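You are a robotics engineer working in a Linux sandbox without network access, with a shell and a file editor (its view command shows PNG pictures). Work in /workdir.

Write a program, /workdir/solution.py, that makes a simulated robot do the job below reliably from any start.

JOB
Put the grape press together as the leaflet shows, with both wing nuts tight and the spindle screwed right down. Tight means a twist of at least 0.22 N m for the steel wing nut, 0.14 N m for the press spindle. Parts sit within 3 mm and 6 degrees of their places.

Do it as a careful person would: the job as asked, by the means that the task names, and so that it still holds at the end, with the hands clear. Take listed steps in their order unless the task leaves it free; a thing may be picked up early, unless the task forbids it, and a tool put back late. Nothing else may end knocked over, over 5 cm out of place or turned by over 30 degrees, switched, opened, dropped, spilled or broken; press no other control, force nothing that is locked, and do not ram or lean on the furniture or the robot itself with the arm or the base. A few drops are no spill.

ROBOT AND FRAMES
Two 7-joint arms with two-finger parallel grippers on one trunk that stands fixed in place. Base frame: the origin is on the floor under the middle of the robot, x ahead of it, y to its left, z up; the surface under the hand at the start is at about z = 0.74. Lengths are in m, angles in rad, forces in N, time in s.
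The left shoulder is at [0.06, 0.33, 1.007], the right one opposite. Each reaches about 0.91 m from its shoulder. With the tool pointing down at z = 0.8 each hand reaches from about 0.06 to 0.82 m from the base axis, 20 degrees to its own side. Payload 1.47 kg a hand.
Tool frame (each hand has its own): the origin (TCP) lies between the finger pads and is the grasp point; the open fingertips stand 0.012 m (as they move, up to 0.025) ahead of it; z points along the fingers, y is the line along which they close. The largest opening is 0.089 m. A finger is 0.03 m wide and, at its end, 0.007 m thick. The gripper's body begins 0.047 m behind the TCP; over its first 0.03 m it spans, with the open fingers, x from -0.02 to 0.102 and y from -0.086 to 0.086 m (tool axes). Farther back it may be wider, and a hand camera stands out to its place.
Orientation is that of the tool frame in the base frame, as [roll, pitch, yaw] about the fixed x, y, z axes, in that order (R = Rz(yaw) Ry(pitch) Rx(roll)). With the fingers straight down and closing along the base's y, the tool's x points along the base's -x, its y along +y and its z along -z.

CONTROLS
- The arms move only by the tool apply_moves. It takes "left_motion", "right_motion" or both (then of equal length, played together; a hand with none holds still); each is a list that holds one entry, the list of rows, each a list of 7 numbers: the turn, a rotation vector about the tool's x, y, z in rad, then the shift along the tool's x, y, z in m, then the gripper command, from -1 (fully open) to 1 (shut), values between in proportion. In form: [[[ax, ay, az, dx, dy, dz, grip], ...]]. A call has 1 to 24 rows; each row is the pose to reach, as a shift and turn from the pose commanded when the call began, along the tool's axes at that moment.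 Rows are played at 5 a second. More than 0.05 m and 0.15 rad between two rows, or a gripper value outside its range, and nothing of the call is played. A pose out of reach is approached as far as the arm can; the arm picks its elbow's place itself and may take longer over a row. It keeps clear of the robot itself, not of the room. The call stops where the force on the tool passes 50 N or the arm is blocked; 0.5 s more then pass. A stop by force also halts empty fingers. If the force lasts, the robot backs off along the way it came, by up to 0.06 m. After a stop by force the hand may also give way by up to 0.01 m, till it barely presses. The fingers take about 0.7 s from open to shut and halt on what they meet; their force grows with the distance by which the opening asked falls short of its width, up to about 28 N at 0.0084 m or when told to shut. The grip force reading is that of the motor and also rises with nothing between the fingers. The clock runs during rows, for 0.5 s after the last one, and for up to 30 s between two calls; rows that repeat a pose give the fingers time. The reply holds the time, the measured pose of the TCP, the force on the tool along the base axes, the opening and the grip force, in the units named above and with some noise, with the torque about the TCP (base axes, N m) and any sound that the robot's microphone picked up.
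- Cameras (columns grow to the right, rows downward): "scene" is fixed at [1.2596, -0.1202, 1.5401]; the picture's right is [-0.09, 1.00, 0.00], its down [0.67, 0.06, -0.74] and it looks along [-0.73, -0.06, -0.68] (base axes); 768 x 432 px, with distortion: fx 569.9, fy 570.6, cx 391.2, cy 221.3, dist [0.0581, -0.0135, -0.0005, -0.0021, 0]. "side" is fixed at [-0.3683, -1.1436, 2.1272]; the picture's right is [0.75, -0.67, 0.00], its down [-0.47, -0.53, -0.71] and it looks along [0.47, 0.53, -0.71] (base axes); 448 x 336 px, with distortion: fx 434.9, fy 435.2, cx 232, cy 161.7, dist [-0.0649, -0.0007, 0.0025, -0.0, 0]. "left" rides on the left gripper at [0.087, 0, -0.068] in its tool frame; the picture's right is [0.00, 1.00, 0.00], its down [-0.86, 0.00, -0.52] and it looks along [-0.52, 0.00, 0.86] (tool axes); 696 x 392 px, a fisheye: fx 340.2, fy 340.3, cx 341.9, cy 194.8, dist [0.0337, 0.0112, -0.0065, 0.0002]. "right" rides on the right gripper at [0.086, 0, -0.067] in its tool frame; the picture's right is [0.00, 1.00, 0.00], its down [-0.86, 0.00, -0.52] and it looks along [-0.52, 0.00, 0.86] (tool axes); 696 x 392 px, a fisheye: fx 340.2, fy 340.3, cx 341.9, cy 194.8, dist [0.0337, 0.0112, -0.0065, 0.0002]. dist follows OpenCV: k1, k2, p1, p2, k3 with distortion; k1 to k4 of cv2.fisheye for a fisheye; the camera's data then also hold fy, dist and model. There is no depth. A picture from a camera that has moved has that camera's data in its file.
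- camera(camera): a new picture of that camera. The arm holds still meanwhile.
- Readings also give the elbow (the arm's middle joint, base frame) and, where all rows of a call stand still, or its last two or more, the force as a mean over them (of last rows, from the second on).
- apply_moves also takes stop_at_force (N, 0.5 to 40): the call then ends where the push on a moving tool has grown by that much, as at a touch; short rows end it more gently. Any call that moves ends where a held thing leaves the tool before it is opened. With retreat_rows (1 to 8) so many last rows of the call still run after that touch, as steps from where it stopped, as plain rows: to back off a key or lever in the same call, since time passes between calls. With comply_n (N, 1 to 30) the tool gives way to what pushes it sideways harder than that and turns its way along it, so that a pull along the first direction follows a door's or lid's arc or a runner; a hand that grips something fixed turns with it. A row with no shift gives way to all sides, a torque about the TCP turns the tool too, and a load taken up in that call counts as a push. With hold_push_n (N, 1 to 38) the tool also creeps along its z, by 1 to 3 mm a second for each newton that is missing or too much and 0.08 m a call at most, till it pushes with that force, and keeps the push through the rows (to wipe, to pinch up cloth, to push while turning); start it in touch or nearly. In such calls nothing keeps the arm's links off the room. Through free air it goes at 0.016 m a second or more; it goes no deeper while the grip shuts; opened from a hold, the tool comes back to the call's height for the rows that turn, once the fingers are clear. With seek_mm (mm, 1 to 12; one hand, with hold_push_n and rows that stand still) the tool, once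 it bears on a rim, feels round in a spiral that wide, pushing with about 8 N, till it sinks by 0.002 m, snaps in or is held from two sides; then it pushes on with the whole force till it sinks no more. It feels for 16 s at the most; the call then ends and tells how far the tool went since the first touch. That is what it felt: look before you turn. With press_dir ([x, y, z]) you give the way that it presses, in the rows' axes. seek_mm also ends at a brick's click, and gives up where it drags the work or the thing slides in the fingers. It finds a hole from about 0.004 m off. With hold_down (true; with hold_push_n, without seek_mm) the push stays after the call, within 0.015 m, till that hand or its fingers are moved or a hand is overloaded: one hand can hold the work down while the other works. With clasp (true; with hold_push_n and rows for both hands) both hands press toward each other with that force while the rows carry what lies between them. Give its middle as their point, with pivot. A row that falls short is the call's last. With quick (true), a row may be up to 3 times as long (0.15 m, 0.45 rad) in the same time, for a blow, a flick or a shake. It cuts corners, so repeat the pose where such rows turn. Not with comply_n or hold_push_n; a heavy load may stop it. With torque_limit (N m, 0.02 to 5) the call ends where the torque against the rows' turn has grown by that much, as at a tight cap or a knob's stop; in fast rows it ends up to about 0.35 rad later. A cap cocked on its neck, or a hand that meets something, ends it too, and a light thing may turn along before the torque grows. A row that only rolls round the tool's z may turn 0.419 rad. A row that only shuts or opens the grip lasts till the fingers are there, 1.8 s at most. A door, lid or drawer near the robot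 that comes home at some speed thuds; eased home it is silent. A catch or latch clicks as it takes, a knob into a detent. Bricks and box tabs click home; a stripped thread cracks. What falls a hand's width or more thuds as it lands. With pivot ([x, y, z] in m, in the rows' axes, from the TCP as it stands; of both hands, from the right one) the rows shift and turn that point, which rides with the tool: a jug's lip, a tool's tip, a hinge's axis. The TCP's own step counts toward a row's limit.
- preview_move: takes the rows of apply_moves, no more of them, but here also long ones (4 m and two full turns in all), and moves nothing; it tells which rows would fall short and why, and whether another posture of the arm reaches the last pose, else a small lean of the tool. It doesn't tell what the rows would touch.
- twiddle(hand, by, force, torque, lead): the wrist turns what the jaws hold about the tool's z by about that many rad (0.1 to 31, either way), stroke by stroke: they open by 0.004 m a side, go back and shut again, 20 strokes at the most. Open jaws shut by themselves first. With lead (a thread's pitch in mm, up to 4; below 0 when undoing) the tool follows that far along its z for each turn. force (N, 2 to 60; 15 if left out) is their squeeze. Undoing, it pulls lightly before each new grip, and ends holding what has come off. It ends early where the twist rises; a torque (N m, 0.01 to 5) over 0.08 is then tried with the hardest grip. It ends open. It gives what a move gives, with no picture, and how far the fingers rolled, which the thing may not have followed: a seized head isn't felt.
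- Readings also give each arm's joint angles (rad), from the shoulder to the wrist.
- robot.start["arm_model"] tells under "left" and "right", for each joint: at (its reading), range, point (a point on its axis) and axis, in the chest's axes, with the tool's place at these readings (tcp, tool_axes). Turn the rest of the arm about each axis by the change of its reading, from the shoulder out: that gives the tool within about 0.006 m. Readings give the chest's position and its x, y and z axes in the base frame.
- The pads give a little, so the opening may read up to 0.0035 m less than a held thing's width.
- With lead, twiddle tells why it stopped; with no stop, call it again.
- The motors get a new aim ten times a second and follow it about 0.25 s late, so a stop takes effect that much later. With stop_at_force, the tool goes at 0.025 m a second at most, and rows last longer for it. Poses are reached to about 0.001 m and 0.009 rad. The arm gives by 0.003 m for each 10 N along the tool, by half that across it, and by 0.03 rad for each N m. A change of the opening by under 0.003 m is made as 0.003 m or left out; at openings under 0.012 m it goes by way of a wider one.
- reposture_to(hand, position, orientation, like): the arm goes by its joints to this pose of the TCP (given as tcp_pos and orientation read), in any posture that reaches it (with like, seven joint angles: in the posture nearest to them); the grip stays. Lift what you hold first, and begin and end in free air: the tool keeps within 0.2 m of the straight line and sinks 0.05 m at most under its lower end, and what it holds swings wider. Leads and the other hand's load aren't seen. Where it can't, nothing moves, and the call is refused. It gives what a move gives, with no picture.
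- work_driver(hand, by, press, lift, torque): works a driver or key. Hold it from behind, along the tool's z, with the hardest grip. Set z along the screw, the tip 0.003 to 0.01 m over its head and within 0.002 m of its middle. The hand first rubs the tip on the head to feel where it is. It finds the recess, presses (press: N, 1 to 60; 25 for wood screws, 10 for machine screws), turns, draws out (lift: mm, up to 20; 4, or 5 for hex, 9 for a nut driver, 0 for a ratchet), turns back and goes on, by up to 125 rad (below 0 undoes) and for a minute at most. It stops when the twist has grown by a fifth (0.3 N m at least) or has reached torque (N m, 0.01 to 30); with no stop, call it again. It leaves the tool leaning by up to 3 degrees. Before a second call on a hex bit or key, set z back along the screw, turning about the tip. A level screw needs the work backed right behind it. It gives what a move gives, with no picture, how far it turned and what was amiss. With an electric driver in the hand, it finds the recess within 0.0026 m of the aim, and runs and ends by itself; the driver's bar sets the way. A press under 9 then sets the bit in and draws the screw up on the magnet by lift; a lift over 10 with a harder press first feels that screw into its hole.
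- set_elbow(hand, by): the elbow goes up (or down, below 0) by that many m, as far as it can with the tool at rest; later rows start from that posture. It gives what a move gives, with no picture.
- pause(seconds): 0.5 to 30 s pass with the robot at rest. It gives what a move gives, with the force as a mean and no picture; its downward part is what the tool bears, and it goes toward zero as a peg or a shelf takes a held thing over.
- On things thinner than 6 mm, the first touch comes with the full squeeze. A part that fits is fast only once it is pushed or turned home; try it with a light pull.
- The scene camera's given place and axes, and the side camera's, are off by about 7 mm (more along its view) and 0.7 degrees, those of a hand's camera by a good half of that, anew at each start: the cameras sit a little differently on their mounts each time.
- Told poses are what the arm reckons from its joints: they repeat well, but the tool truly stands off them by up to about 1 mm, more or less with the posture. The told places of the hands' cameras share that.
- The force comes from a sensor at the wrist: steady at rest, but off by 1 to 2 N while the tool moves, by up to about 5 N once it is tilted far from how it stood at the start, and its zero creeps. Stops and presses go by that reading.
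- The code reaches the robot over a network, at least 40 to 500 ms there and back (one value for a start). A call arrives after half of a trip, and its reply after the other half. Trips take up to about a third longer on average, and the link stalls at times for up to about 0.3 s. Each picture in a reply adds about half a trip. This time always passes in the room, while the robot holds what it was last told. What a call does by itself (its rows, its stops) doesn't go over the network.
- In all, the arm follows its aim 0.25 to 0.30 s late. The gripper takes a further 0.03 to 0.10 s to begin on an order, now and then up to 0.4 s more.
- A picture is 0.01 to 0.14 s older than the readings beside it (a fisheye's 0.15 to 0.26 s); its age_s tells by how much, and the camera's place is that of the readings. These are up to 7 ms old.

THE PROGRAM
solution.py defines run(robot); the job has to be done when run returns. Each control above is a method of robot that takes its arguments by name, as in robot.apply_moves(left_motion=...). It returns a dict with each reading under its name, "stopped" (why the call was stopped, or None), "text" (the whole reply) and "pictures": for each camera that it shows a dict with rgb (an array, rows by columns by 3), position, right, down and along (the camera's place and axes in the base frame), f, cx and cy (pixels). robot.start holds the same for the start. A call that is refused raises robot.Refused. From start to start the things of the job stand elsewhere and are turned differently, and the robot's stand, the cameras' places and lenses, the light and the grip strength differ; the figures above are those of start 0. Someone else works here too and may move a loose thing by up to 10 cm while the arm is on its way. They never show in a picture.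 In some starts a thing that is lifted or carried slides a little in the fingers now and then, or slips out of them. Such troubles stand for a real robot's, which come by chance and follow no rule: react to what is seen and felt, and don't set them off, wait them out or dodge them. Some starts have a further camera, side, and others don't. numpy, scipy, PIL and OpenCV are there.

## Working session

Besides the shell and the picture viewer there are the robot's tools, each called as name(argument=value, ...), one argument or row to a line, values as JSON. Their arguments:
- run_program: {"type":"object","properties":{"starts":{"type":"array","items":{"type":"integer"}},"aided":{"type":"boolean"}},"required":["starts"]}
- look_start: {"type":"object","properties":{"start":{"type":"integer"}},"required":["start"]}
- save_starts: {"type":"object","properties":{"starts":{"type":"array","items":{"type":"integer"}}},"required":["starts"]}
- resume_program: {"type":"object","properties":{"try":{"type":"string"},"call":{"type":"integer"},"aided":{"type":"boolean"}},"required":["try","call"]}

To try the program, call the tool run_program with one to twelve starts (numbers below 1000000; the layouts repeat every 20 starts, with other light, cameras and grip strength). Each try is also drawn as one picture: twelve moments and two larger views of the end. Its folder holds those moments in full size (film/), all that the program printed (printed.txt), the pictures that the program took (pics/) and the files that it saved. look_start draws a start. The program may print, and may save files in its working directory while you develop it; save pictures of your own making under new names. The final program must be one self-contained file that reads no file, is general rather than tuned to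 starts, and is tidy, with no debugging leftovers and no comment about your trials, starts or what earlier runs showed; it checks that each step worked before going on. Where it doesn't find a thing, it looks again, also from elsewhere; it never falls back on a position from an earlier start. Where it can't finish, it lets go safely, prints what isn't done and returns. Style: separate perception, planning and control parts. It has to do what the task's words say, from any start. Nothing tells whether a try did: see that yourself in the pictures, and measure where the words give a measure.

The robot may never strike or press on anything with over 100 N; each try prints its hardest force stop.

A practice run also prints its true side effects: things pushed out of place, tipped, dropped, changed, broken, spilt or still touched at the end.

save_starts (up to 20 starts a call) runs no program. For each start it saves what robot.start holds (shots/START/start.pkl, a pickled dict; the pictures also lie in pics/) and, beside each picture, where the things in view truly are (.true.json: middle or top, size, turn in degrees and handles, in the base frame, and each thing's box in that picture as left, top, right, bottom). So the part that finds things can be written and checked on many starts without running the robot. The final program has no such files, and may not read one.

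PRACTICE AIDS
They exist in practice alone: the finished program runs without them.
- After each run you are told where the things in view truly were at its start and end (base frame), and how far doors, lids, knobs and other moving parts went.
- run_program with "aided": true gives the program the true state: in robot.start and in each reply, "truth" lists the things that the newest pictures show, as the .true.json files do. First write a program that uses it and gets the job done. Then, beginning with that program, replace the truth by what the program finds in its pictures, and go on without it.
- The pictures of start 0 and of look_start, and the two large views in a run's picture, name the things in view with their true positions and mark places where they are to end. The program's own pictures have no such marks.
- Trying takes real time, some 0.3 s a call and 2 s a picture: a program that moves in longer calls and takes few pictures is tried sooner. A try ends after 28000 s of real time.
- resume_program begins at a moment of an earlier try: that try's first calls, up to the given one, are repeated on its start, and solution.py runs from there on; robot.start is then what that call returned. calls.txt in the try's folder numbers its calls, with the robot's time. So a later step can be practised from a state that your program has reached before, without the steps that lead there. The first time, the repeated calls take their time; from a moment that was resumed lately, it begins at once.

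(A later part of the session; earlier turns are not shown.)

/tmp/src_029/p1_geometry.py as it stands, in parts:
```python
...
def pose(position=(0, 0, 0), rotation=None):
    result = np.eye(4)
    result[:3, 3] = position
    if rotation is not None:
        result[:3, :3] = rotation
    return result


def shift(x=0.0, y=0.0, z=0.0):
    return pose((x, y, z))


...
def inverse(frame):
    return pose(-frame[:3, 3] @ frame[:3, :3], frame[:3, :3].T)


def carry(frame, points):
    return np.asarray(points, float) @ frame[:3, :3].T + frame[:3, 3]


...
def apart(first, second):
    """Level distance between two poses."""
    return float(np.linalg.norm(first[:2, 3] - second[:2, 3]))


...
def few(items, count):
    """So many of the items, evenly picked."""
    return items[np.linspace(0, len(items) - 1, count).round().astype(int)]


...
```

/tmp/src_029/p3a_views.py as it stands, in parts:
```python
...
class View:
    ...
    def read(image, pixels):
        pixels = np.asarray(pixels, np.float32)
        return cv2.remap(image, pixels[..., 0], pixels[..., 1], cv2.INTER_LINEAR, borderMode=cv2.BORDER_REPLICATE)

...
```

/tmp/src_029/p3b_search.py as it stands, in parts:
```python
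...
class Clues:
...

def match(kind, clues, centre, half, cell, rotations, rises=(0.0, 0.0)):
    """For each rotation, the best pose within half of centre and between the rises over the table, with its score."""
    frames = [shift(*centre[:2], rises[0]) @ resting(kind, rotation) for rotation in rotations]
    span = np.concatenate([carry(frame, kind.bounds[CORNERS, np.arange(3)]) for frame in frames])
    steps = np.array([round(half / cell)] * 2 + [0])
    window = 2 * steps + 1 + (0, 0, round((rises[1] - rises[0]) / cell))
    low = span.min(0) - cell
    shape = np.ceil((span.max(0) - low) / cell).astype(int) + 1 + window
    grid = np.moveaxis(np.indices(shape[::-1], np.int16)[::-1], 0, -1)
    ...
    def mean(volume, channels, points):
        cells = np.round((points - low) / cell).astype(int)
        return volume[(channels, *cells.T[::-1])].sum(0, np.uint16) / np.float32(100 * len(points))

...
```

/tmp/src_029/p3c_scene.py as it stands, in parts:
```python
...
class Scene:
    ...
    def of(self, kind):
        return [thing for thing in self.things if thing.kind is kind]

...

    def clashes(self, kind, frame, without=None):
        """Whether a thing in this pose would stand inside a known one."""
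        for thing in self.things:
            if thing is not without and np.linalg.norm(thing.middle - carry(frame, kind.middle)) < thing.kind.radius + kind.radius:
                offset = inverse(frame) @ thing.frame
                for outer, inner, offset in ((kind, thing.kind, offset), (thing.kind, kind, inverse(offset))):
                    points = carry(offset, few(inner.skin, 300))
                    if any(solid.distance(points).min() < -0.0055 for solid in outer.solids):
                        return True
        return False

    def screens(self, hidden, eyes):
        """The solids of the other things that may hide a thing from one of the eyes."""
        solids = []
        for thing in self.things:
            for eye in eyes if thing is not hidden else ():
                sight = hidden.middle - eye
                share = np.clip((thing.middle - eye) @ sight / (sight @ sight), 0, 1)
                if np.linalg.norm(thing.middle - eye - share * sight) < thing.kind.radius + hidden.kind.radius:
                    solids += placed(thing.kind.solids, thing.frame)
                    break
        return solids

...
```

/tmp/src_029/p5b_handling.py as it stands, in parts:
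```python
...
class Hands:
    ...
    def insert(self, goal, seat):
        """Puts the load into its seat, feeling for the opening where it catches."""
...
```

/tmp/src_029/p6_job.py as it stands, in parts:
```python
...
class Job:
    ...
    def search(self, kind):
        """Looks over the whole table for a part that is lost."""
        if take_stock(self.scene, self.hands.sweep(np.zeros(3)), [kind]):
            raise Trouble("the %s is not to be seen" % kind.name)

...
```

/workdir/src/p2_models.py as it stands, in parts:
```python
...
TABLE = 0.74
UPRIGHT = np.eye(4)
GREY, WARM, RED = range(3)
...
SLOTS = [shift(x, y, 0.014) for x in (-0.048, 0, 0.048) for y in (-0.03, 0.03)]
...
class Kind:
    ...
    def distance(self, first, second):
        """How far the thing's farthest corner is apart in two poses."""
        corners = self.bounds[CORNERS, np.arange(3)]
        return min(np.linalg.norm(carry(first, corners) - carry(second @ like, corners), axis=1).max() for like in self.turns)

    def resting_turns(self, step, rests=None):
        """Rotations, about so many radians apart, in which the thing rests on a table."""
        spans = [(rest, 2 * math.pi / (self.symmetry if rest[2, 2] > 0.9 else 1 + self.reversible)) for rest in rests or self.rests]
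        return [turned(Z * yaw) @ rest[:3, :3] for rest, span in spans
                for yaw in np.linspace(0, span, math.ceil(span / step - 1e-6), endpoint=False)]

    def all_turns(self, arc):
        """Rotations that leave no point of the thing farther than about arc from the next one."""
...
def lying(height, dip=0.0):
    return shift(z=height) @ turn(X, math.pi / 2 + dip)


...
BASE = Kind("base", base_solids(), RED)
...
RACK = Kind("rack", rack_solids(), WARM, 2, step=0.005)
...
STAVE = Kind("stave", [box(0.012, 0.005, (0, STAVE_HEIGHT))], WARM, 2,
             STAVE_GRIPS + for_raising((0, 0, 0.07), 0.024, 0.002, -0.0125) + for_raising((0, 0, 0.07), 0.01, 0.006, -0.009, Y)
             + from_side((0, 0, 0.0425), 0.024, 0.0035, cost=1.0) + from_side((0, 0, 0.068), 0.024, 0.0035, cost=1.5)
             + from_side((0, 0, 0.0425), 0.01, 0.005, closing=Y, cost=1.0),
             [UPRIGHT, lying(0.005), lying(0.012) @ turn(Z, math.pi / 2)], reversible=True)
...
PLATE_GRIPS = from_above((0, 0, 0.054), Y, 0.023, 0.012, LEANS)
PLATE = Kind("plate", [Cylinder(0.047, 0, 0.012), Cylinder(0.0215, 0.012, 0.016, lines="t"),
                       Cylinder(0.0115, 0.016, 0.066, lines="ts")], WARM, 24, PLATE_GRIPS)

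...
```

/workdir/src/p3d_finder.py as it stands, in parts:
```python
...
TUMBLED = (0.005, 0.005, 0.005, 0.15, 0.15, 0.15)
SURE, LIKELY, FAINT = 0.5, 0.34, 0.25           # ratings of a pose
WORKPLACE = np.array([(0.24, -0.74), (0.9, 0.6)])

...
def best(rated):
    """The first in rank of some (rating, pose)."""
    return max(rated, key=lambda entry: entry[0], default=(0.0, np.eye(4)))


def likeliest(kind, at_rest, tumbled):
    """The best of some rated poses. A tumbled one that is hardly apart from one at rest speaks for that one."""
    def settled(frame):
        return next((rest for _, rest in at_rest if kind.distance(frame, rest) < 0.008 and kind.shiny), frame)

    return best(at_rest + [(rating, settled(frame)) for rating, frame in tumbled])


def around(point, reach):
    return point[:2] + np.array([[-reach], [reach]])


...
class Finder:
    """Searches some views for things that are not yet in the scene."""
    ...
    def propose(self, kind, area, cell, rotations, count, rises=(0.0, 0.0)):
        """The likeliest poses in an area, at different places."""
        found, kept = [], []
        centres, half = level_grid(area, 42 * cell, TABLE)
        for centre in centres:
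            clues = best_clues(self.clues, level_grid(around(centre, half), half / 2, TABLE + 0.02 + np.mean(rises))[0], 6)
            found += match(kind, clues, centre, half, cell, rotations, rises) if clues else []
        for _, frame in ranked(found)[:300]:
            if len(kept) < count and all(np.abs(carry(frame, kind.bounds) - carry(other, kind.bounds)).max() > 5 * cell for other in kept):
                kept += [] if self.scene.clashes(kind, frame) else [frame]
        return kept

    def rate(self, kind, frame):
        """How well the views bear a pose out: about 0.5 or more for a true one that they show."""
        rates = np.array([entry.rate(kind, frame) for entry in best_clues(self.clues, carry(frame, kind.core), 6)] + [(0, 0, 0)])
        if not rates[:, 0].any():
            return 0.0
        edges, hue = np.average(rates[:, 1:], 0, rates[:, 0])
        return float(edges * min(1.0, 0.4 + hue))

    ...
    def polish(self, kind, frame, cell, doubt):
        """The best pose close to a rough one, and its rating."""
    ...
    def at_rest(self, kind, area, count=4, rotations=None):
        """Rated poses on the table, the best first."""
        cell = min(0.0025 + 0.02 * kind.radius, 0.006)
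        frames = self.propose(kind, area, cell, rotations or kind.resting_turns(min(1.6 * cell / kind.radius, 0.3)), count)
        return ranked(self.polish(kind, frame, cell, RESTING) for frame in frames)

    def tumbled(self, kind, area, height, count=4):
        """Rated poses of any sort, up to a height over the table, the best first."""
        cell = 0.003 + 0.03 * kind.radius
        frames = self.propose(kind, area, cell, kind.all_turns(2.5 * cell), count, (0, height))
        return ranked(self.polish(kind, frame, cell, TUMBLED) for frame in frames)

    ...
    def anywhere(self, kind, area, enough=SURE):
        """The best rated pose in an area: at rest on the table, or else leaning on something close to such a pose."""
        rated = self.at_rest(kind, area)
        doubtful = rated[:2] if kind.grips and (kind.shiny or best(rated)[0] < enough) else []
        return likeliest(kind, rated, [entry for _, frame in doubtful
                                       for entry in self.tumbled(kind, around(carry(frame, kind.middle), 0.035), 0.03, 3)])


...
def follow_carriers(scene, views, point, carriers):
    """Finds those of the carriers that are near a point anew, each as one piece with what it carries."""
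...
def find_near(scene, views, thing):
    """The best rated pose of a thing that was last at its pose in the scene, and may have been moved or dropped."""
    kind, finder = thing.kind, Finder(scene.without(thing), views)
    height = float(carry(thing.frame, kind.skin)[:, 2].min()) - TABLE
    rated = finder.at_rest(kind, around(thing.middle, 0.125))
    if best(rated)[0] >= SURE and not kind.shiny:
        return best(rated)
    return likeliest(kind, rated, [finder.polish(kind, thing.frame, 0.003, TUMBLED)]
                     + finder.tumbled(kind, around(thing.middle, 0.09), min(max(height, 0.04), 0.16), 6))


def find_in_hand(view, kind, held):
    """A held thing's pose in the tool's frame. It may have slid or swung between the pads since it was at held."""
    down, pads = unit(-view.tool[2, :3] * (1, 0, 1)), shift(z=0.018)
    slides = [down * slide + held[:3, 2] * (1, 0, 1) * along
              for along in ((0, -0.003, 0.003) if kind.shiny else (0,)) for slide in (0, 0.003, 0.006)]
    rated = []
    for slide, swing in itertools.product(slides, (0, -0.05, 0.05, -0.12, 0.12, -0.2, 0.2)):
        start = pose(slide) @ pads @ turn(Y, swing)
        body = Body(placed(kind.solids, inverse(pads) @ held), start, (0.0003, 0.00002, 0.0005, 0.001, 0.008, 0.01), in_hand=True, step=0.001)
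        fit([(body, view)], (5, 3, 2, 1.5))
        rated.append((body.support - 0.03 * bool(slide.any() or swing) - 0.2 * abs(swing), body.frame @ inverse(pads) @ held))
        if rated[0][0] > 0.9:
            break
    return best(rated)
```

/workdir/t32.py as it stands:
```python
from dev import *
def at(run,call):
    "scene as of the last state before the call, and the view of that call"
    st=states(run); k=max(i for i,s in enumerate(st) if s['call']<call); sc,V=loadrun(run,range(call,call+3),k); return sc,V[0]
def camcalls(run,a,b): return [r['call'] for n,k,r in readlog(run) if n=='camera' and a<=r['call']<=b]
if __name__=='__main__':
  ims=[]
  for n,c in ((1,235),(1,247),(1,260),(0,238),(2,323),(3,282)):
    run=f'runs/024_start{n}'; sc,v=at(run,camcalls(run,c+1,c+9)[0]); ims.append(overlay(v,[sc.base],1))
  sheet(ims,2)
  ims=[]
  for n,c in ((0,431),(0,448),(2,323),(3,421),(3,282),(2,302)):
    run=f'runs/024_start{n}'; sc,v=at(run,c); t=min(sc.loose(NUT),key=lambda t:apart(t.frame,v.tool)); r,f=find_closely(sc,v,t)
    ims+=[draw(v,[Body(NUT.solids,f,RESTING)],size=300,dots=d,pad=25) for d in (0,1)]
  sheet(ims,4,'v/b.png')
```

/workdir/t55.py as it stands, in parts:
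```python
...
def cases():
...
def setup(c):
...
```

View /workdir/v/a.png

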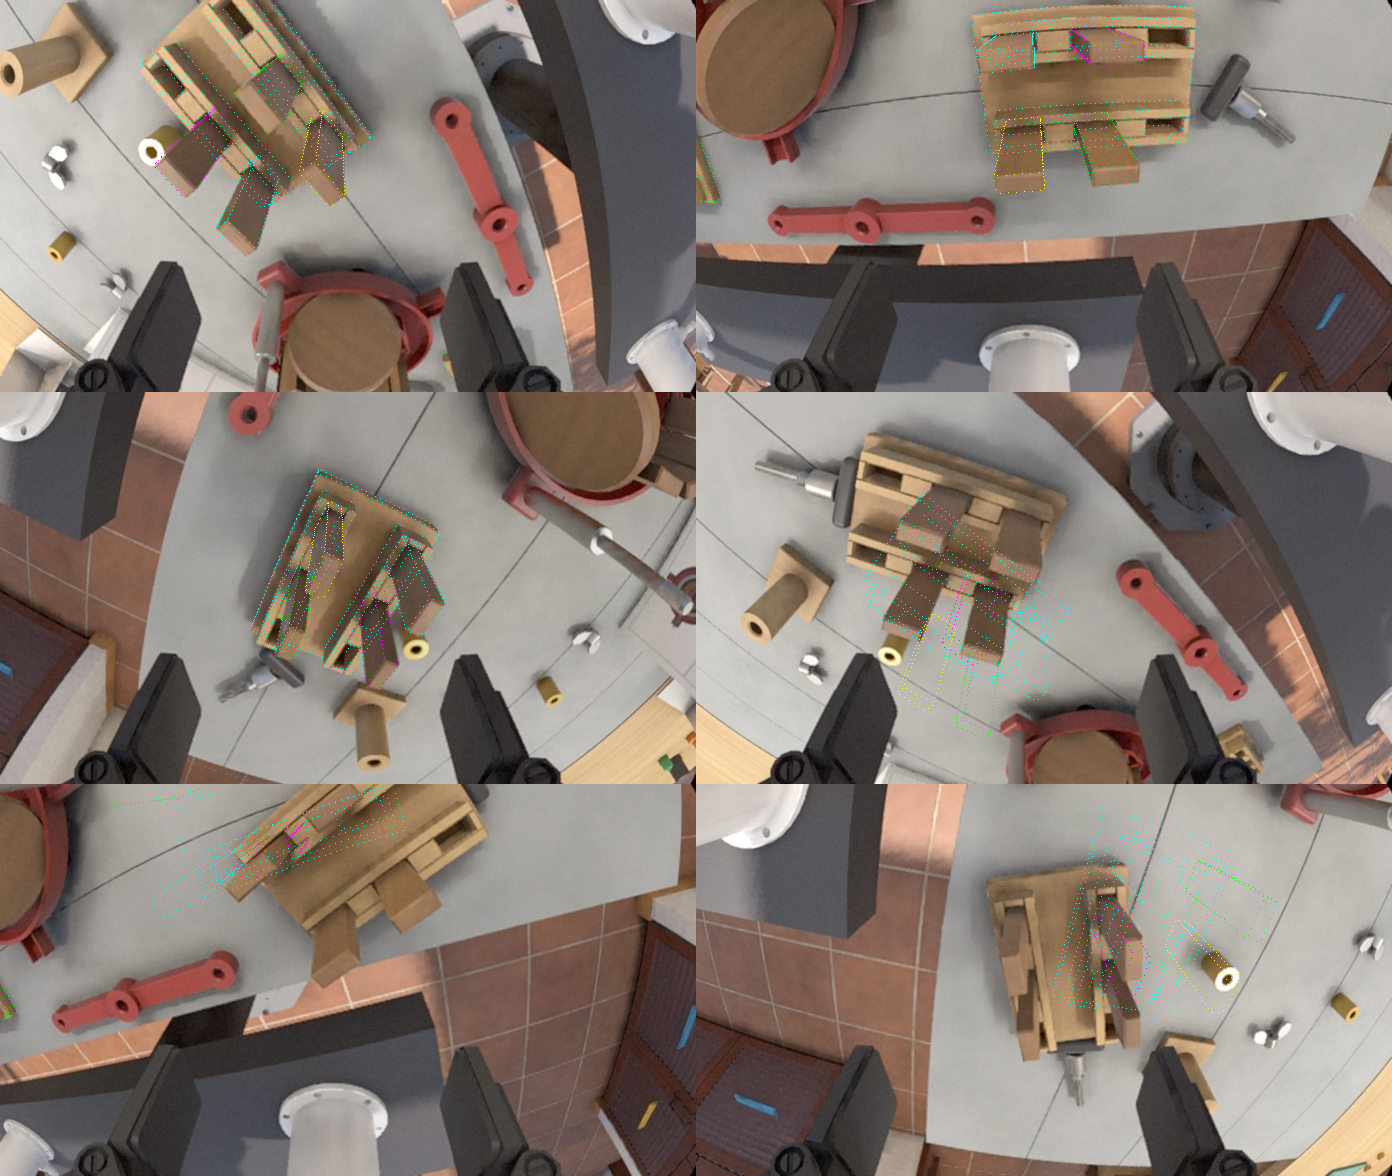

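```bash
cd /workdir && python3 - <<'E'
p='src/p3c_scene.py'; s=open(p).read()
old=s[s.index('    def clashes('):s.index('    def screens(')]
new='''    def overlap(self, kind, frame, without=None):
        """How deep a thing in this pose would stand inside the table or a known thing, and with what share of its surface."""
        points, middle = carry(frame, few(kind.skin, 300)), carry(frame, kind.middle)
        depths, deepest = TABLE - points[:, 2], -math.inf
        for thing in self.things:
            if thing is not without and np.linalg.norm(thing.middle - middle) < thing.kind.radius + kind.radius:
                own, other = carry(inverse(thing.frame), points), carry(inverse(frame) @ thing.frame, few(thing.kind.skin, 300))
                depths = np.max([depths] + [-solid.distance(own) for solid in thing.kind.solids], 0)
                deepest = max(deepest, *(-solid.distance(other).min() for solid in kind.solids))
        return max(deepest, depths.max()), np.mean(depths > 0.001)

    def clashes(self, kind, frame, without=None):
        depth, share = self.overlap(kind, frame, without)
        return depth > 0.0055 or (share > 0.2 and lowest_point(kind, frame) > 0.005)

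    def bears(self, kind, frame):
        """Whether there is something right under a thing in this pose."""
        (depth, share), (lower_depth, lower_share) = (self.overlap(kind, shift(z=-drop) @ frame) for drop in (0, 0.006))
        return lower_depth > max(depth, 0) + 0.001 or lower_share > share + 0.02

'''
s=s.replace(old,new)
open(p,'w').write(s)
p='src/p3b_search.py'; s=open(p).read()
s=s.replace('''def match(kind,''','''def lowest_point(kind, frame):
    """How high over the table the thing's lowest point is."""
    return float(carry(frame, kind.skin)[:, 2].min()) - TABLE


def match(kind,''')
open(p,'w').write(s)
p='src/p3d_finder.py'; s=open(p).read()
old=s[s.index('    height = float(carry(thing.frame, kind.skin)'):s.index('def find_in_hand')]
new='''    slots = [rack.frame @ slot for rack in scene.of(RACK) for slot in SLOTS if kind is STAVE]
    rated = finder.at_rest(kind, around(thing.middle, 0.125)) + [
        (finder.rate(kind, slot), slot) for slot in slots if apart(slot, thing.frame) < 0.06 and not finder.scene.clashes(kind, slot)]
    if best(rated)[0] >= SURE and not kind.shiny:
        return best(rated)
    tumbled = finder.tumbled(kind, around(thing.middle, 0.09), np.clip(lowest_point(kind, thing.frame), 0.04, 0.16), 6)
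    return likeliest(kind, rated, [(rating * (1 if finder.scene.bears(kind, frame) else 0.75), frame)
                                   for rating, frame in tumbled + [finder.polish(kind, thing.frame, 0.003, TUMBLED)]])


'''
s=s.replace(old,new)
open(p,'w').write(s)
E
python3 t55.py 53 54 55 56 57 126 127 132 134 139 141 159
```

```text
53 stave old 0.45 [0.522 0.246 0.776] new 0.51 [0.521 0.245 0.754] [-0. -0.  1.] 2s
54 stave old 0.47 [0.522 0.246 0.769] new 0.52 [0.522 0.245 0.754] [ 0.   -0.01  1.  ] 5s
55 stave old 0.50 [0.522 0.244 0.762] new 0.52 [0.522 0.245 0.754] [-0. -0.  1.] 2s
56 stave old 0.51 [0.447 0.218 0.759] new 0.26 [0.532 0.297 0.765] [0.67 0.22 0.7 ] 5s
57 stave old 0.33 [0.452 0.23  0.761] new 0.38 [0.521 0.247 0.761] [ 0.21 -0.02  0.98] 5s
126 stave old 0.43 [ 0.509 -0.48   0.74 ] new 0.55 [ 0.509 -0.48   0.754] [0. 0. 1.] 3s
127 stave old 0.49 [ 0.507 -0.48   0.753] new 0.47 [ 0.508 -0.48   0.754] [0. 0. 1.] 5s
132 stave old 0.46 [ 0.442 -0.518  0.774] new 0.52 [ 0.441 -0.517  0.754] [0. 0. 1.] 3s
134 stave old 0.44 [ 0.441 -0.517  0.758] new 0.53 [ 0.441 -0.517  0.754] [0. 0. 1.] 4s
139 stave old 0.52 [0.508 0.032 0.763] new 0.51 [0.571 0.023 0.754] [-0.  0.  1.] 2s
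141 stave old 0.48 [0.562 0.071 0.764] new 0.51 [0.627 0.046 0.74 ] [-0.  0.  1.] 3s
159 stave old 0.59 [ 0.488 -0.262  0.78 ] new 0.59 [ 0.488 -0.262  0.78 ] [-0.02  0.99  0.1 ] 10s
```

View /workdir/v/a.png

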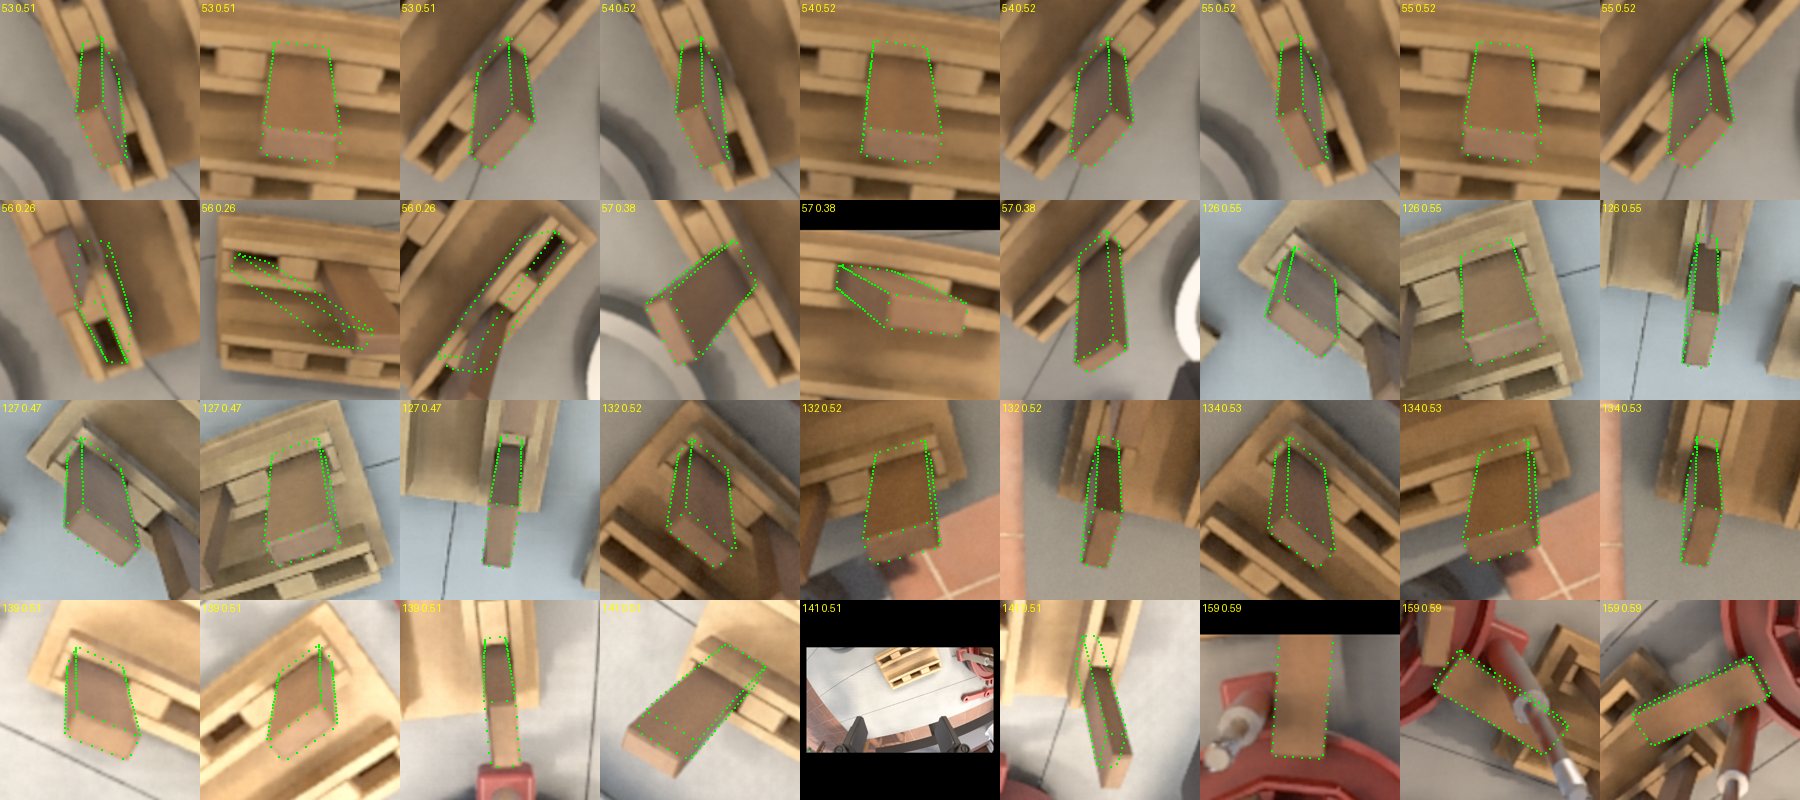

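```bash
cd /workdir && python3 - <<'E'
p='src/p3c_scene.py'; s=open(p).read()
old=s[s.index('    def overlap('):s.index('    def screens(')]
new='''    def overlap(self, kind, frame, without=None):
        """How deep a thing in this pose would stand in the table or a known thing, and what share of it would be in such things."""
        points, middle = carry(frame, few(kind.skin, 300)), carry(frame, kind.middle)
        depths, deepest = np.full(len(points), -1.0), -lowest_point(kind, frame)
        for thing in self.things:
            if thing is not without and np.linalg.norm(thing.middle - middle) < thing.kind.radius + kind.radius:
                own, other = carry(inverse(thing.frame), points), carry(inverse(frame) @ thing.frame, few(thing.kind.skin, 300))
                depths = np.max([depths] + [-solid.distance(own) for solid in thing.kind.solids], 0)
                deepest = max(deepest, *(-solid.distance(other).min() for solid in kind.solids))
        return max(deepest, depths.max()), np.mean(depths > 0.001)

    def clashes(self, kind, frame, without=None):
        depth, share = self.overlap(kind, frame, without)
        return depth > 0.0055 or share > 0.2

    def bears(self, kind, frame):
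        """Whether there is something right under a thing in this pose."""
        (depth, share), (lower_depth, lower_share) = (self.overlap(kind, shift(z=-drop) @ frame) for drop in (0, 0.006))
        return lower_depth > max(depth, 0) + 0.001 or lower_share > share + 0.02

'''
s=s.replace(old,new)
open(p,'w').write(s)
p='src/p3d_finder.py'; s=open(p).read()
old=s[s.index('    slots = [rack.frame @ slot for rack in scene.of(RACK) for slot in SLOTS if kind is STAVE]'):s.index('def find_in_hand')]
new='''    slots = [rack.frame @ slot for rack in scene.of(RACK) for slot in SLOTS if kind is STAVE]
    slots = [slot for slot in slots if apart(slot, thing.frame) < 0.125 and not finder.scene.clashes(kind, slot)]
    rated = finder.at_rest(kind, around(thing.middle, 0.125)) + [(finder.rate(kind, slot), slot) for slot in slots]
    if best(rated)[0] >= SURE and not kind.shiny:
        return best(rated)
    tumbled = finder.tumbled(kind, around(thing.middle, 0.09), np.clip(lowest_point(kind, thing.frame), 0.04, 0.16), 12)
    tumbled += [finder.polish(kind, frame, 0.003, TUMBLED) for frame in [thing.frame, *slots]]
    return likeliest(kind, rated, [(rating * (1 if finder.scene.bears(kind, frame) else 0.75), frame) for rating, frame in tumbled])


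'''
s=s.replace(old,new)
open(p,'w').write(s)
E
python3 t55.py 56 57 141 142 128 125 69 71 117 120 124 137
```

```text
56 stave old 0.51 [0.447 0.218 0.759] new 0.41 [0.522 0.247 0.761] [ 0.21 -0.03  0.98] 7s
57 stave old 0.33 [0.452 0.23  0.761] new 0.38 [0.521 0.247 0.761] [ 0.21 -0.02  0.98] 6s
141 stave old 0.48 [0.562 0.071 0.764] new 0.55 [0.628 0.046 0.754] [0. 0. 1.] 3s
142 stave old 0.47 [0.65  0.045 0.74 ] new 0.62 [0.65  0.045 0.754] [-0.  0.  1.] 8s
128 stave old 0.57 [ 0.483 -0.051  0.745] new 0.41 [ 0.482 -0.051  0.745] [-0.  1. -0.] 11s
125 stave old 0.46 [0.479 0.012 0.745] new 0.46 [0.479 0.012 0.746] [-0.03  1.   -0.01] 8s
69 wing nut old 0.42 [ 0.677 -0.021  0.867] new 0.42 [ 0.676 -0.021  0.866] [ 0.38 -0.92  0.08] 22s
71 wing nut old 0.23 [0.676 0.104 0.74 ] new 0.24 [0.676 0.109 0.74 ] [-0.  0.  1.] 22s
117 spindle old 0.40 [ 0.425 -0.044  0.798] new 0.29 [ 0.428 -0.044  0.75 ] [ 0.  1. -0.] 26s
120 plate old 0.31 [0.483 0.076 0.775] new 0.31 [0.483 0.076 0.775] [-0.14  0.73  0.67] 9s
124 plate old 0.16 [ 0.46  -0.024  0.906] new 0.18 [ 0.443 -0.045  0.925] [-0.13  0.99 -0.09] 8s
137 wing nut old 0.25 [ 0.672 -0.446  0.756] new 0.26 [ 0.671 -0.425  0.763] [ 0.02  0.23 -0.97] 19s
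```

View /workdir/v/a.png

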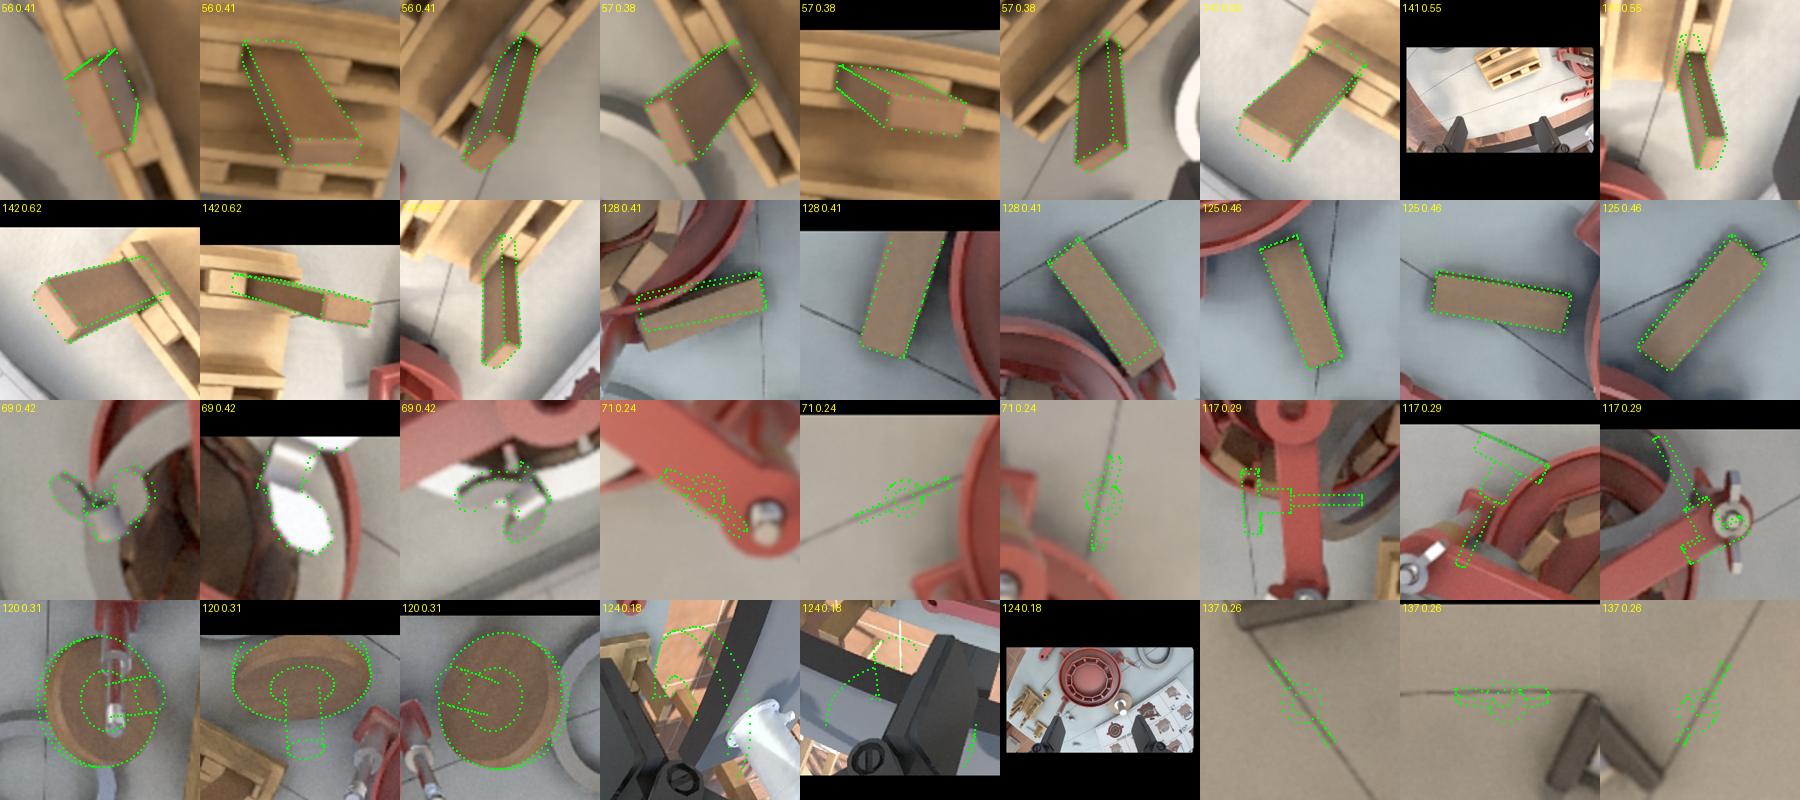

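```bash
cd /workdir && cat > t54.py <<'E'
from t55 import *
C=cases(); c=C[128]; sc,V,t=setup(c); follow_carriers(sc,V,t.middle,sc.of(BASE)+sc.of(RACK))
F=Finder(sc,V); kind=t.kind; print(t.frame, lowest_point(kind,t.frame))
cell=0.003+0.03*kind.radius
oc=sc.clashes
for mode in (0,1):
    if mode: sc.clashes=lambda k,f,w=None: False
    for f in F.propose(kind,around(t.middle,.09),cell,kind.all_turns(2.5*cell),8,(0,.16)):
        r,g=F.polish(kind,f,cell,TUMBLED); print(mode,'%.2f'%r,g[:3,3],g[2,:3],'before',np.array(sc.overlap(kind,f)),'after',np.array(sc.overlap(kind,g)),sc.bears(kind,g))
E
python3 t54.py
```

```text
  carrier base 0.41 [ 0.1316  0.4256 -0.    ]
[[ 0.8984  0.      0.4392  0.499 ]
 [ 0.4392  0.     -0.8984 -0.133 ]
 [-0.      1.     -0.      0.892 ]
 [ 0.      0.      0.      1.    ]] 0.14699999999990065
0 0.23 [ 0.5021 -0.2748  0.9086] [0.5134 0.7425 0.4302] before [-0.0473  0.    ] after [-0.0499  0.    ] False
0 0.37 [ 0.5123 -0.2978  0.8776] [ 0.8975 -0.2305  0.3761] before [-0.0373  0.    ] after [-0.0477  0.    ] False
0 0.12 [ 0.4932 -0.2848  0.8908] [ 0.7869 -0.295   0.542 ] before [-0.0627  0.    ] after [-0.0606  0.    ] False
0 0.28 [ 0.498  -0.3077  0.8839] [0.856  0.338  0.3912] before [-0.0543  0.    ] after [-0.0408  0.    ] False
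0 0.14 [ 0.492  -0.2949  0.8483] [ 0.6991 -0.2377  0.6744] before [-0.0542  0.    ] after [-0.0664  0.    ] False
0 0.35 [ 0.5098 -0.2778  0.8815] [-0.0813  0.8853  0.4578] before [-0.0447  0.    ] after [-0.0441  0.    ] False
0 0.37 [ 0.5041 -0.3166  0.8611] [ 0.1406 -0.8665  0.4789] before [-0.0404  0.    ] after [-0.0418  0.    ] False
0 0.31 [ 0.5034 -0.2827  0.8734] [0.6034 0.6663 0.4381] before [-0.0432  0.    ] after [-0.0388  0.    ] False
1 0.23 [ 0.5021 -0.2748  0.9086] [0.5134 0.7425 0.4302] before [-0.0473  0.    ] after [-0.0499  0.    ] False
1 0.08 [ 0.5225 -0.1451  0.7536] [-0.0205 -0.1176  0.9928] before [0.0063 0.45  ] after [0.008  0.4033] True
1 0.37 [ 0.5123 -0.2978  0.8776] [ 0.8975 -0.2305  0.3761] before [-0.0373  0.    ] after [-0.0477  0.    ] False
1 0.12 [ 0.4932 -0.2848  0.8908] [ 0.7869 -0.295   0.542 ] before [-0.0627  0.    ] after [-0.0606  0.    ] False
1 0.00 [ 0.5466 -0.2003  0.7541] [0.8819 0.3044 0.36  ] before [0.008  0.6233] after [0.0079 0.6167] True
1 0.28 [ 0.498  -0.3077  0.8839] [0.856  0.338  0.3912] before [-0.0543  0.    ] after [-0.0408  0.    ] False
1 0.14 [ 0.492  -0.2949  0.8483] [ 0.6991 -0.2377  0.6744] before [-0.0542  0.    ] after [-0.0664  0.    ] False
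1 0.35 [ 0.5098 -0.2778  0.8815] [-0.0813  0.8853  0.4578] before [-0.0447  0.    ] after [-0.0441  0.    ] False
```

```bash
cd /workdir && python3 - <<'E'
p='src/p3d_finder.py'; s=open(p).read()
s=s.replace('''                kept += [] if self.scene.clashes(kind, frame) else [frame]
''','''                kept += [frame] if self.scene.overlap(kind, frame)[0] > -2 * cell and not self.scene.clashes(kind, frame) else []
''')
s=s.replace('''        """The likeliest poses in an area, at different places."""''','''        """The likeliest poses in an area, at different places, neither inside known things nor up in the air."""''')
s=s.replace('''    def tumbled(self, kind, area, height, count=4):
        """Rated poses of any sort, up to a height over the table, the best first."""
        cell = 0.003 + 0.03 * kind.radius
        frames = self.propose(kind, area, cell, kind.all_turns(2.5 * cell), count, (0, height))
''','''    def tumbled(self, kind, area, count, rises=(0.0, LOW)):
        """Rated poses of any sort, between two heights over the table, the best first."""
        cell = 0.003 + 0.03 * kind.radius
        frames = self.propose(kind, area, cell, kind.all_turns(2.5 * cell), count, rises)
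''')
s=s.replace("around(carry(frame, kind.middle), 0.035), 0.03, 3)])","around(carry(frame, kind.middle), 0.035), 3)])")
s=s.replace('''WORKPLACE =''','''LOW = 0.03                                      # a thing that leans on another mostly reaches down this far
WORKPLACE =''')
old=s[s.index('    tumbled = finder.tumbled(kind, around(thing.middle, 0.09)'):s.index('    return likeliest(kind, rated, [(rating * (1')]
new='''    area, height = around(thing.middle, 0.09), min(lowest_point(kind, thing.frame), 0.17)
    tumbled = finder.tumbled(kind, area, 8) + [finder.polish(kind, frame, 0.003, TUMBLED) for frame in [thing.frame, *slots]]
    if height > LOW and best(tumbled)[0] < SURE:
        tumbled += finder.tumbled(kind, area, 6, (LOW, height))
'''
s=s.replace(old,new)
open(p,'w').write(s)
p='src/p2_models.py'; s=open(p).read()
s=s.replace('''lines="ts")], WARM, 24, PLATE_GRIPS)''','''lines="ts")], WARM, 24, PLATE_GRIPS,
             [UPRIGHT, lying(0.0459, 0.58)], rolls=True)''')
open(p,'w').write(s)
E
python3 - <<'E'
import sys; sys.path.insert(0,'/workdir')
from dev import *
for r in PLATE.rests: print(carry(r,PLATE.skin)[:,2].min(), carry(r,[(0,-.0115,.066),(0,-.047,.012)]))
print(len(PLATE.resting_turns(.1)))
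E
python3 t55.py 128 120 74 69 117 159 27 103 41 56 149 21
```

```text
0.0 [[ 0.     -0.0115  0.066 ]
 [ 0.     -0.047   0.012 ]]
4.5391224940211083e-05 [[ 0.     -0.0489  0.0001]
 [ 0.      0.0157  0.    ]]
66
128 stave old 0.57 [ 0.483 -0.051  0.745] new 0.41 [ 0.482 -0.051  0.745] [-0.  1. -0.] 14s
120 plate old 0.31 [0.483 0.076 0.775] new 0.55 [0.474 0.066 0.786] [ 0.    0.84 -0.55] 5s
74 plate old 0.40 [ 0.436 -0.211  0.818] new 0.40 [ 0.436 -0.211  0.818] [ 0.04  0.94 -0.33] 12s
69 wing nut old 0.42 [ 0.677 -0.021  0.867] new 0.41 [ 0.677 -0.02   0.867] [ 0.38 -0.92 -0.01] 22s
117 spindle old 0.40 [ 0.425 -0.044  0.798] new 0.29 [ 0.428 -0.044  0.75 ] [ 0.  1. -0.] 27s
159 stave old 0.59 [ 0.488 -0.262  0.78 ] new 0.59 [ 0.507 -0.18   0.788] [ 0.04  0.99 -0.1 ] 7s
27 hoop old 0.51 [0.675 0.006 0.846] new 0.51 [0.675 0.006 0.846] [0.11 0.98 0.14] 8s
103 hoop old 0.57 [ 0.44  -0.143  0.829] new 0.58 [ 0.44  -0.143  0.829] [-0.06  0.75  0.66] 19s
41 yoke old 0.57 [ 0.67  -0.101  0.9  ] new 0.58 [ 0.67  -0.101  0.9  ] [ 0.17 -0.04  0.99] 45s
56 stave old 0.51 [0.447 0.218 0.759] new 0.41 [0.522 0.247 0.761] [ 0.21 -0.03  0.98] 5s
149 spindle old 0.47 [0.529 0.07  0.744] new 0.38 [0.532 0.071 0.75 ] [0. 1. 0.] 22s
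21 spindle old 0.51 [ 0.625 -0.207  0.855] new 0.36 [ 0.624 -0.214  0.856] [ 0.01 -0.14  0.99] 16s
```

View /workdir/v/a.png

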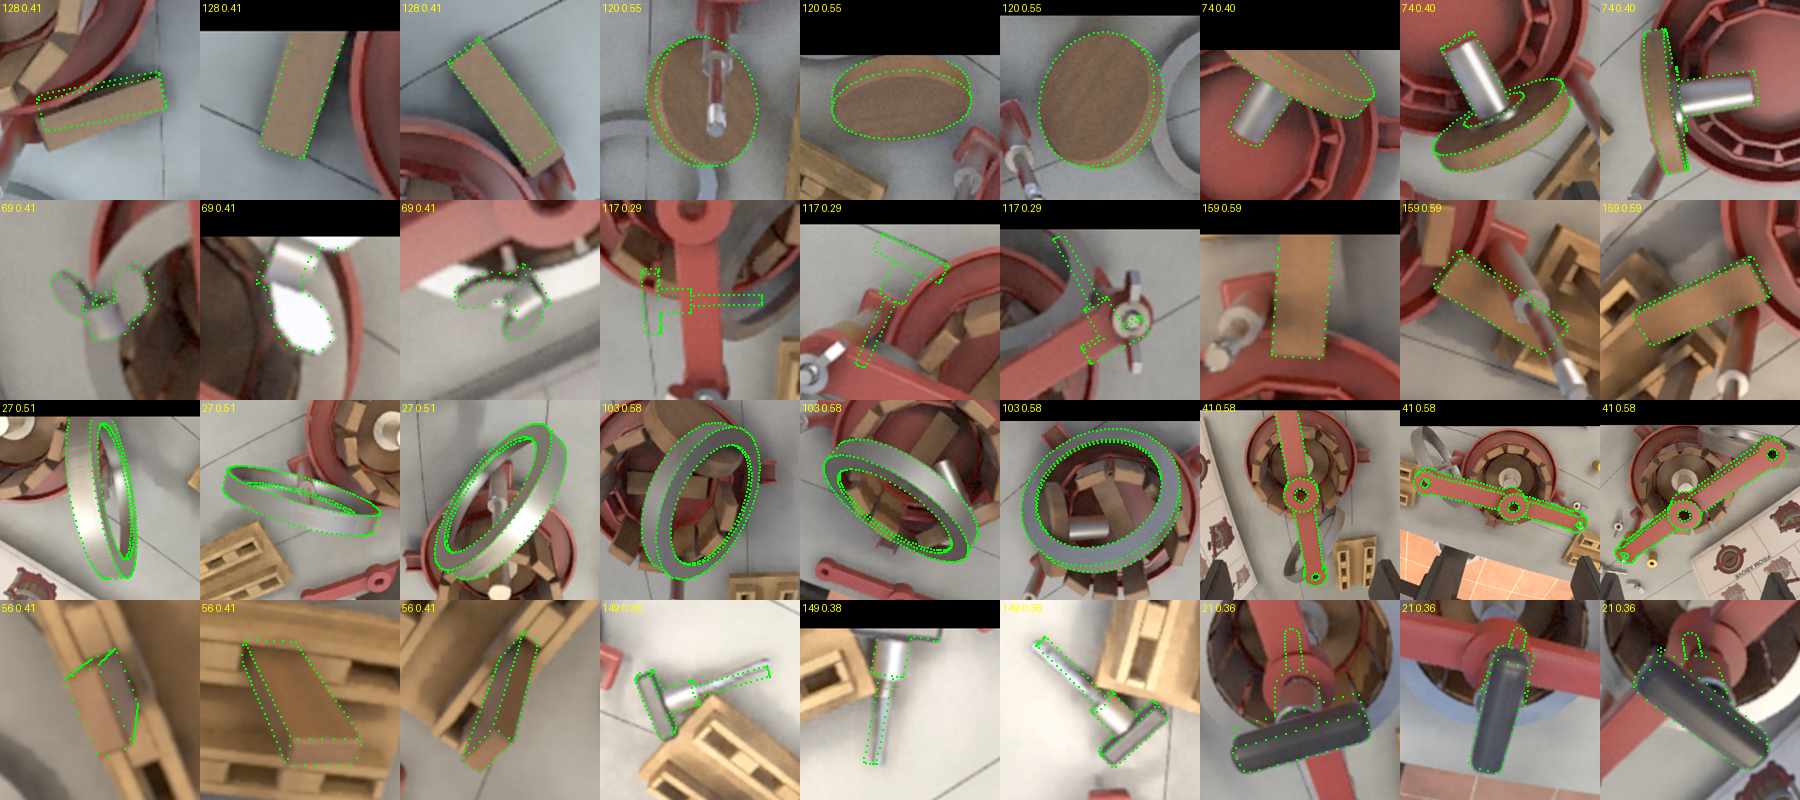

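```bash
cd /workdir && cat > t54.py <<'E'
from t55 import *
C=cases()
for i in map(int,sys.argv[1:]):
  c=C[i]; sc,V,t=setup(c); follow_carriers(sc,V,t.middle,sc.of(BASE)+sc.of(RACK))
  F=Finder(sc,V); kind=t.kind; cell=0.003+0.03*kind.radius; print(c['pos'],c['up'],t.middle)
  for r,f in F.at_rest(kind,around(t.middle,.125)): print('rest %.2f'%r,carry(f,kind.middle),f[2,:3],'polished %.2f'%F.polish(kind,f,cell,TUMBLED)[0])
  for f in F.propose(kind,around(t.middle,.09),cell,kind.all_turns(2.5*cell),8,(0,.03)):
        r,g=F.polish(kind,f,cell,TUMBLED); print('%.2f'%r,carry(g,kind.middle),g[2,:3],'before',np.array(sc.overlap(kind,f)),'after',np.array(sc.overlap(kind,g)),sc.bears(kind,g))
E
python3 t54.py 128 149
```

```text
  carrier base 0.41 [ 0.1316  0.4256 -0.    ]
[ 0.483 -0.051  0.745] [ 0.022 -0.906  0.422] [ 0.5177 -0.1712  0.892 ]
rest 0.41 [ 0.5235 -0.0449  0.745 ] [-0.  1. -0.] polished 0.55
rest 0.18 [ 0.5153 -0.0405  0.745 ] [ 0.  1. -0.] polished 0.56
rest 0.12 [ 0.6218 -0.2781  0.752 ] [1. 0. 0.] polished 0.16
rest 0.00 [ 0.5018 -0.1648  0.745 ] [ 0.  1. -0.] polished 0.00
0.00 [ 0.5746 -0.2607  0.8069] [-0.0032 -0.0106  0.9999] before [0.0044 0.16  ] after [0.0067 0.23  ] True
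0.00 [ 0.5184 -0.1351  0.8093] [-0.0188  0.0004  0.9998] before [0.002 0.17 ] after [0.0034 0.2767] True
0.21 [ 0.57   -0.2307  0.8063] [0.4866 0.6349 0.6001] before [0.0049 0.08  ] after [0.0055 0.1233] False
0.00 [ 0.6104 -0.2318  0.7863] [0.3452 0.6427 0.684 ] before [0.0047 0.1033] after [0.005  0.0467] False
  carrier base 0.49 [1.4353 0.1674 0.    ]
[0.529 0.07  0.744] [0.24  0.963 0.123] [ 0.5116 -0.0675  0.95  ]
rest 0.38 [0.565 0.036 0.75 ] [0. 1. 0.] polished 0.47
rest 0.36 [ 0.623 -0.025  0.75 ] [-0.  1. -0.] polished 0.36
rest 0.21 [ 0.6183 -0.0316  0.75  ] [-0.  1. -0.] polished 0.00
rest 0.17 [ 0.581  -0.0211  0.75  ] [-0.  1. -0.] polished 0.21
0.29 [ 0.5782 -0.0171  0.7619] [0.8388 0.4277 0.337 ] before [0.0022 0.0067] after [0.0046 0.0267] False
0.35 [0.5797 0.0144 0.7922] [ 0.12    0.3737 -0.9198] before [0.0006 0.    ] after [-0.0001  0.    ] True
0.18 [ 0.5803 -0.0171  0.7505] [0.0746 0.9759 0.2048] before [0.0025 0.0133] after [0.0035 0.    ] True
0.30 [ 0.6087 -0.0313  0.7698] [ 0.8038  0.5547 -0.215 ] before [0.0005 0.    ] after [0.0038 0.    ] True
0.28 [0.5742 0.007  0.7904] [-0.0025 -0.3946 -0.9188] before [-0.  0.] after [-0.003  0.   ] True
0.26 [0.572  0.0012 0.7978] [ 0.403   0.3138 -0.8597] before [-0.  0.] after [-0.0042  0.    ] True
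0.19 [ 0.5763 -0.0137  0.7542] [ 0.4023 -0.8879  0.2233] before [0.0022 0.0133] after [0.0019 0.0067] True
0.29 [ 0.6102 -0.0283  0.7585] [0.8079 0.5733 0.1361] before [0.0044 0.02  ] after [0.0023 0.0133] True
```

```bash
cd /workdir && for d in runs/02[3-9]*; do grep -h -A4 "is not where it was" $d/notes.txt 2>/dev/null | grep -v re-park | cut -c1-130 | head -3 | sed "s|^|$(basename $d) |"; done | head -50; echo; for d in runs/02[3-8]*; do grep -h "carrier\|  take" $d/notes.txt 2>/dev/null | python3 -c "
import sys,re
for l in sys.stdin:
    m=re.search(r'\[(.*?)\]',l)
    if m and max(abs(float(x)) for x in m[1].split())>9: print('$(basename $d)',l[:120].rstrip())
"; done
```

```text
023_start0 TROUBLE the plate is not where it was call 57
023_start0     at [-0.518  0.379  0.764  1.815 -0.297  1.068 -1.901] 184.3
023_start0   located plate 0.64 [0.614 0.316 0.74 ] up [0. 0. 1.] was [0.593 0.242 0.74 ] t 195.6
023_start1 TROUBLE the stave is not where it was call 72
023_start1     at [-0.887  0.45   1.012  1.836 -0.426  1.091  0.297] 229.9
023_start1     at [-1.058  0.761  1.349  1.766 -0.784  1.279 -1.6  ] 235.6
023_start2 TROUBLE the stave is not where it was call 72
023_start2   carrier rack 0.46 [-0.513 -0.136  0.   ]
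023_start2   located stave 0.30 [ 0.531 -0.042  0.769] up [ 0.546 -0.695  0.468] was [0.489 0.067 0.754] t 237.7
023_start3 TROUBLE the stave is not where it was call 72
023_start3   carrier rack 0.49 [-0.147  0.412 -0.   ]
023_start3   located stave 0.31 [ 0.412 -0.027  0.781] up [0.119 0.88  0.46 ] was [0.417 0.08  0.754] t 222.1
025_start15 TROUBLE the collar is not where it was call 235
025_start15   carrier rack 0.59 [ -2.358 -11.78    0.   ]
025_start15   located collar 0.67 [ 0.619 -0.367  0.74 ] up [-0. -0.  1.] was [ 0.657 -0.321  0.74 ] t 623.3
026_start16 TROUBLE the collar is not where it was call 62
026_start16   located collar 0.64 [ 0.508 -0.466  0.74 ] up [0. 0. 1.] was [ 0.473 -0.507  0.74 ] t 212.4
026_start16   take collar right grip 0 cost 0.3 rating 0.71 moved [-0.519  0.331 -0.   ] t 219.9 j3 -0.1 call 71
028_start102 TROUBLE the wing nut is not where it was call 274
028_start102   located wing nut 0.50 [ 0.684 -0.434  0.754] up [-0.01   0.892 -0.451] was [ 0.702 -0.371  0.75 ] t 773.7
028_start102   take wing nut right grip 15 cost 14.0 rating 0.54 moved [-0.02   1.301 -0.   ] t 786.6 j3 0.4 call 283
028_start105 TROUBLE the hoop is not where it was call 219
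028_start105   located hoop 0.68 [0.737 0.148 0.74 ] up [-0. -0.  1.] was [0.659 0.208 0.74 ] t 633.7
028_start105   take hoop left grip 0 cost 0.8 rating 0.66 moved [-0.011  0.902  0.   ] t 641.9 j3 0.3 call 228
029_start127 TROUBLE the collar is not where it was call 555
029_start127   located collar 0.65 [ 0.642 -0.474  0.74 ] up [-0. -0.  1.] was [ 0.712 -0.419  0.74 ] t 1470.6
029_start127   take collar right grip 0 cost 0.3 rating 0.72 moved [-0.454  0.299 -0.   ] t 1478.4 j3 0.1 call 564
029_start131 TROUBLE the collar is not where it was call 284
029_start131   located collar 0.61 [ 0.499 -0.598  0.74 ] up [-0. -0.  1.] was [ 0.585 -0.563  0.74 ] t 719.6
029_start131   take collar right grip 0 cost 0.3 rating 0.69 moved [-0.34   0.672 -0.   ] t 727.9 j3 0.1 call 294

024_start2   carrier rack 0.56 [0.507 9.745 0.   ]
025_start15   carrier rack 0.67 [ 1.395 11.971  0.   ]
025_start15   carrier rack 0.59 [ -2.358 -11.78    0.   ]
028_start100   carrier rack 0.47 [ -3.028 -10.998   0.   ]
028_start100   carrier rack 0.56 [ 2.278 11.96   0.   ]
```

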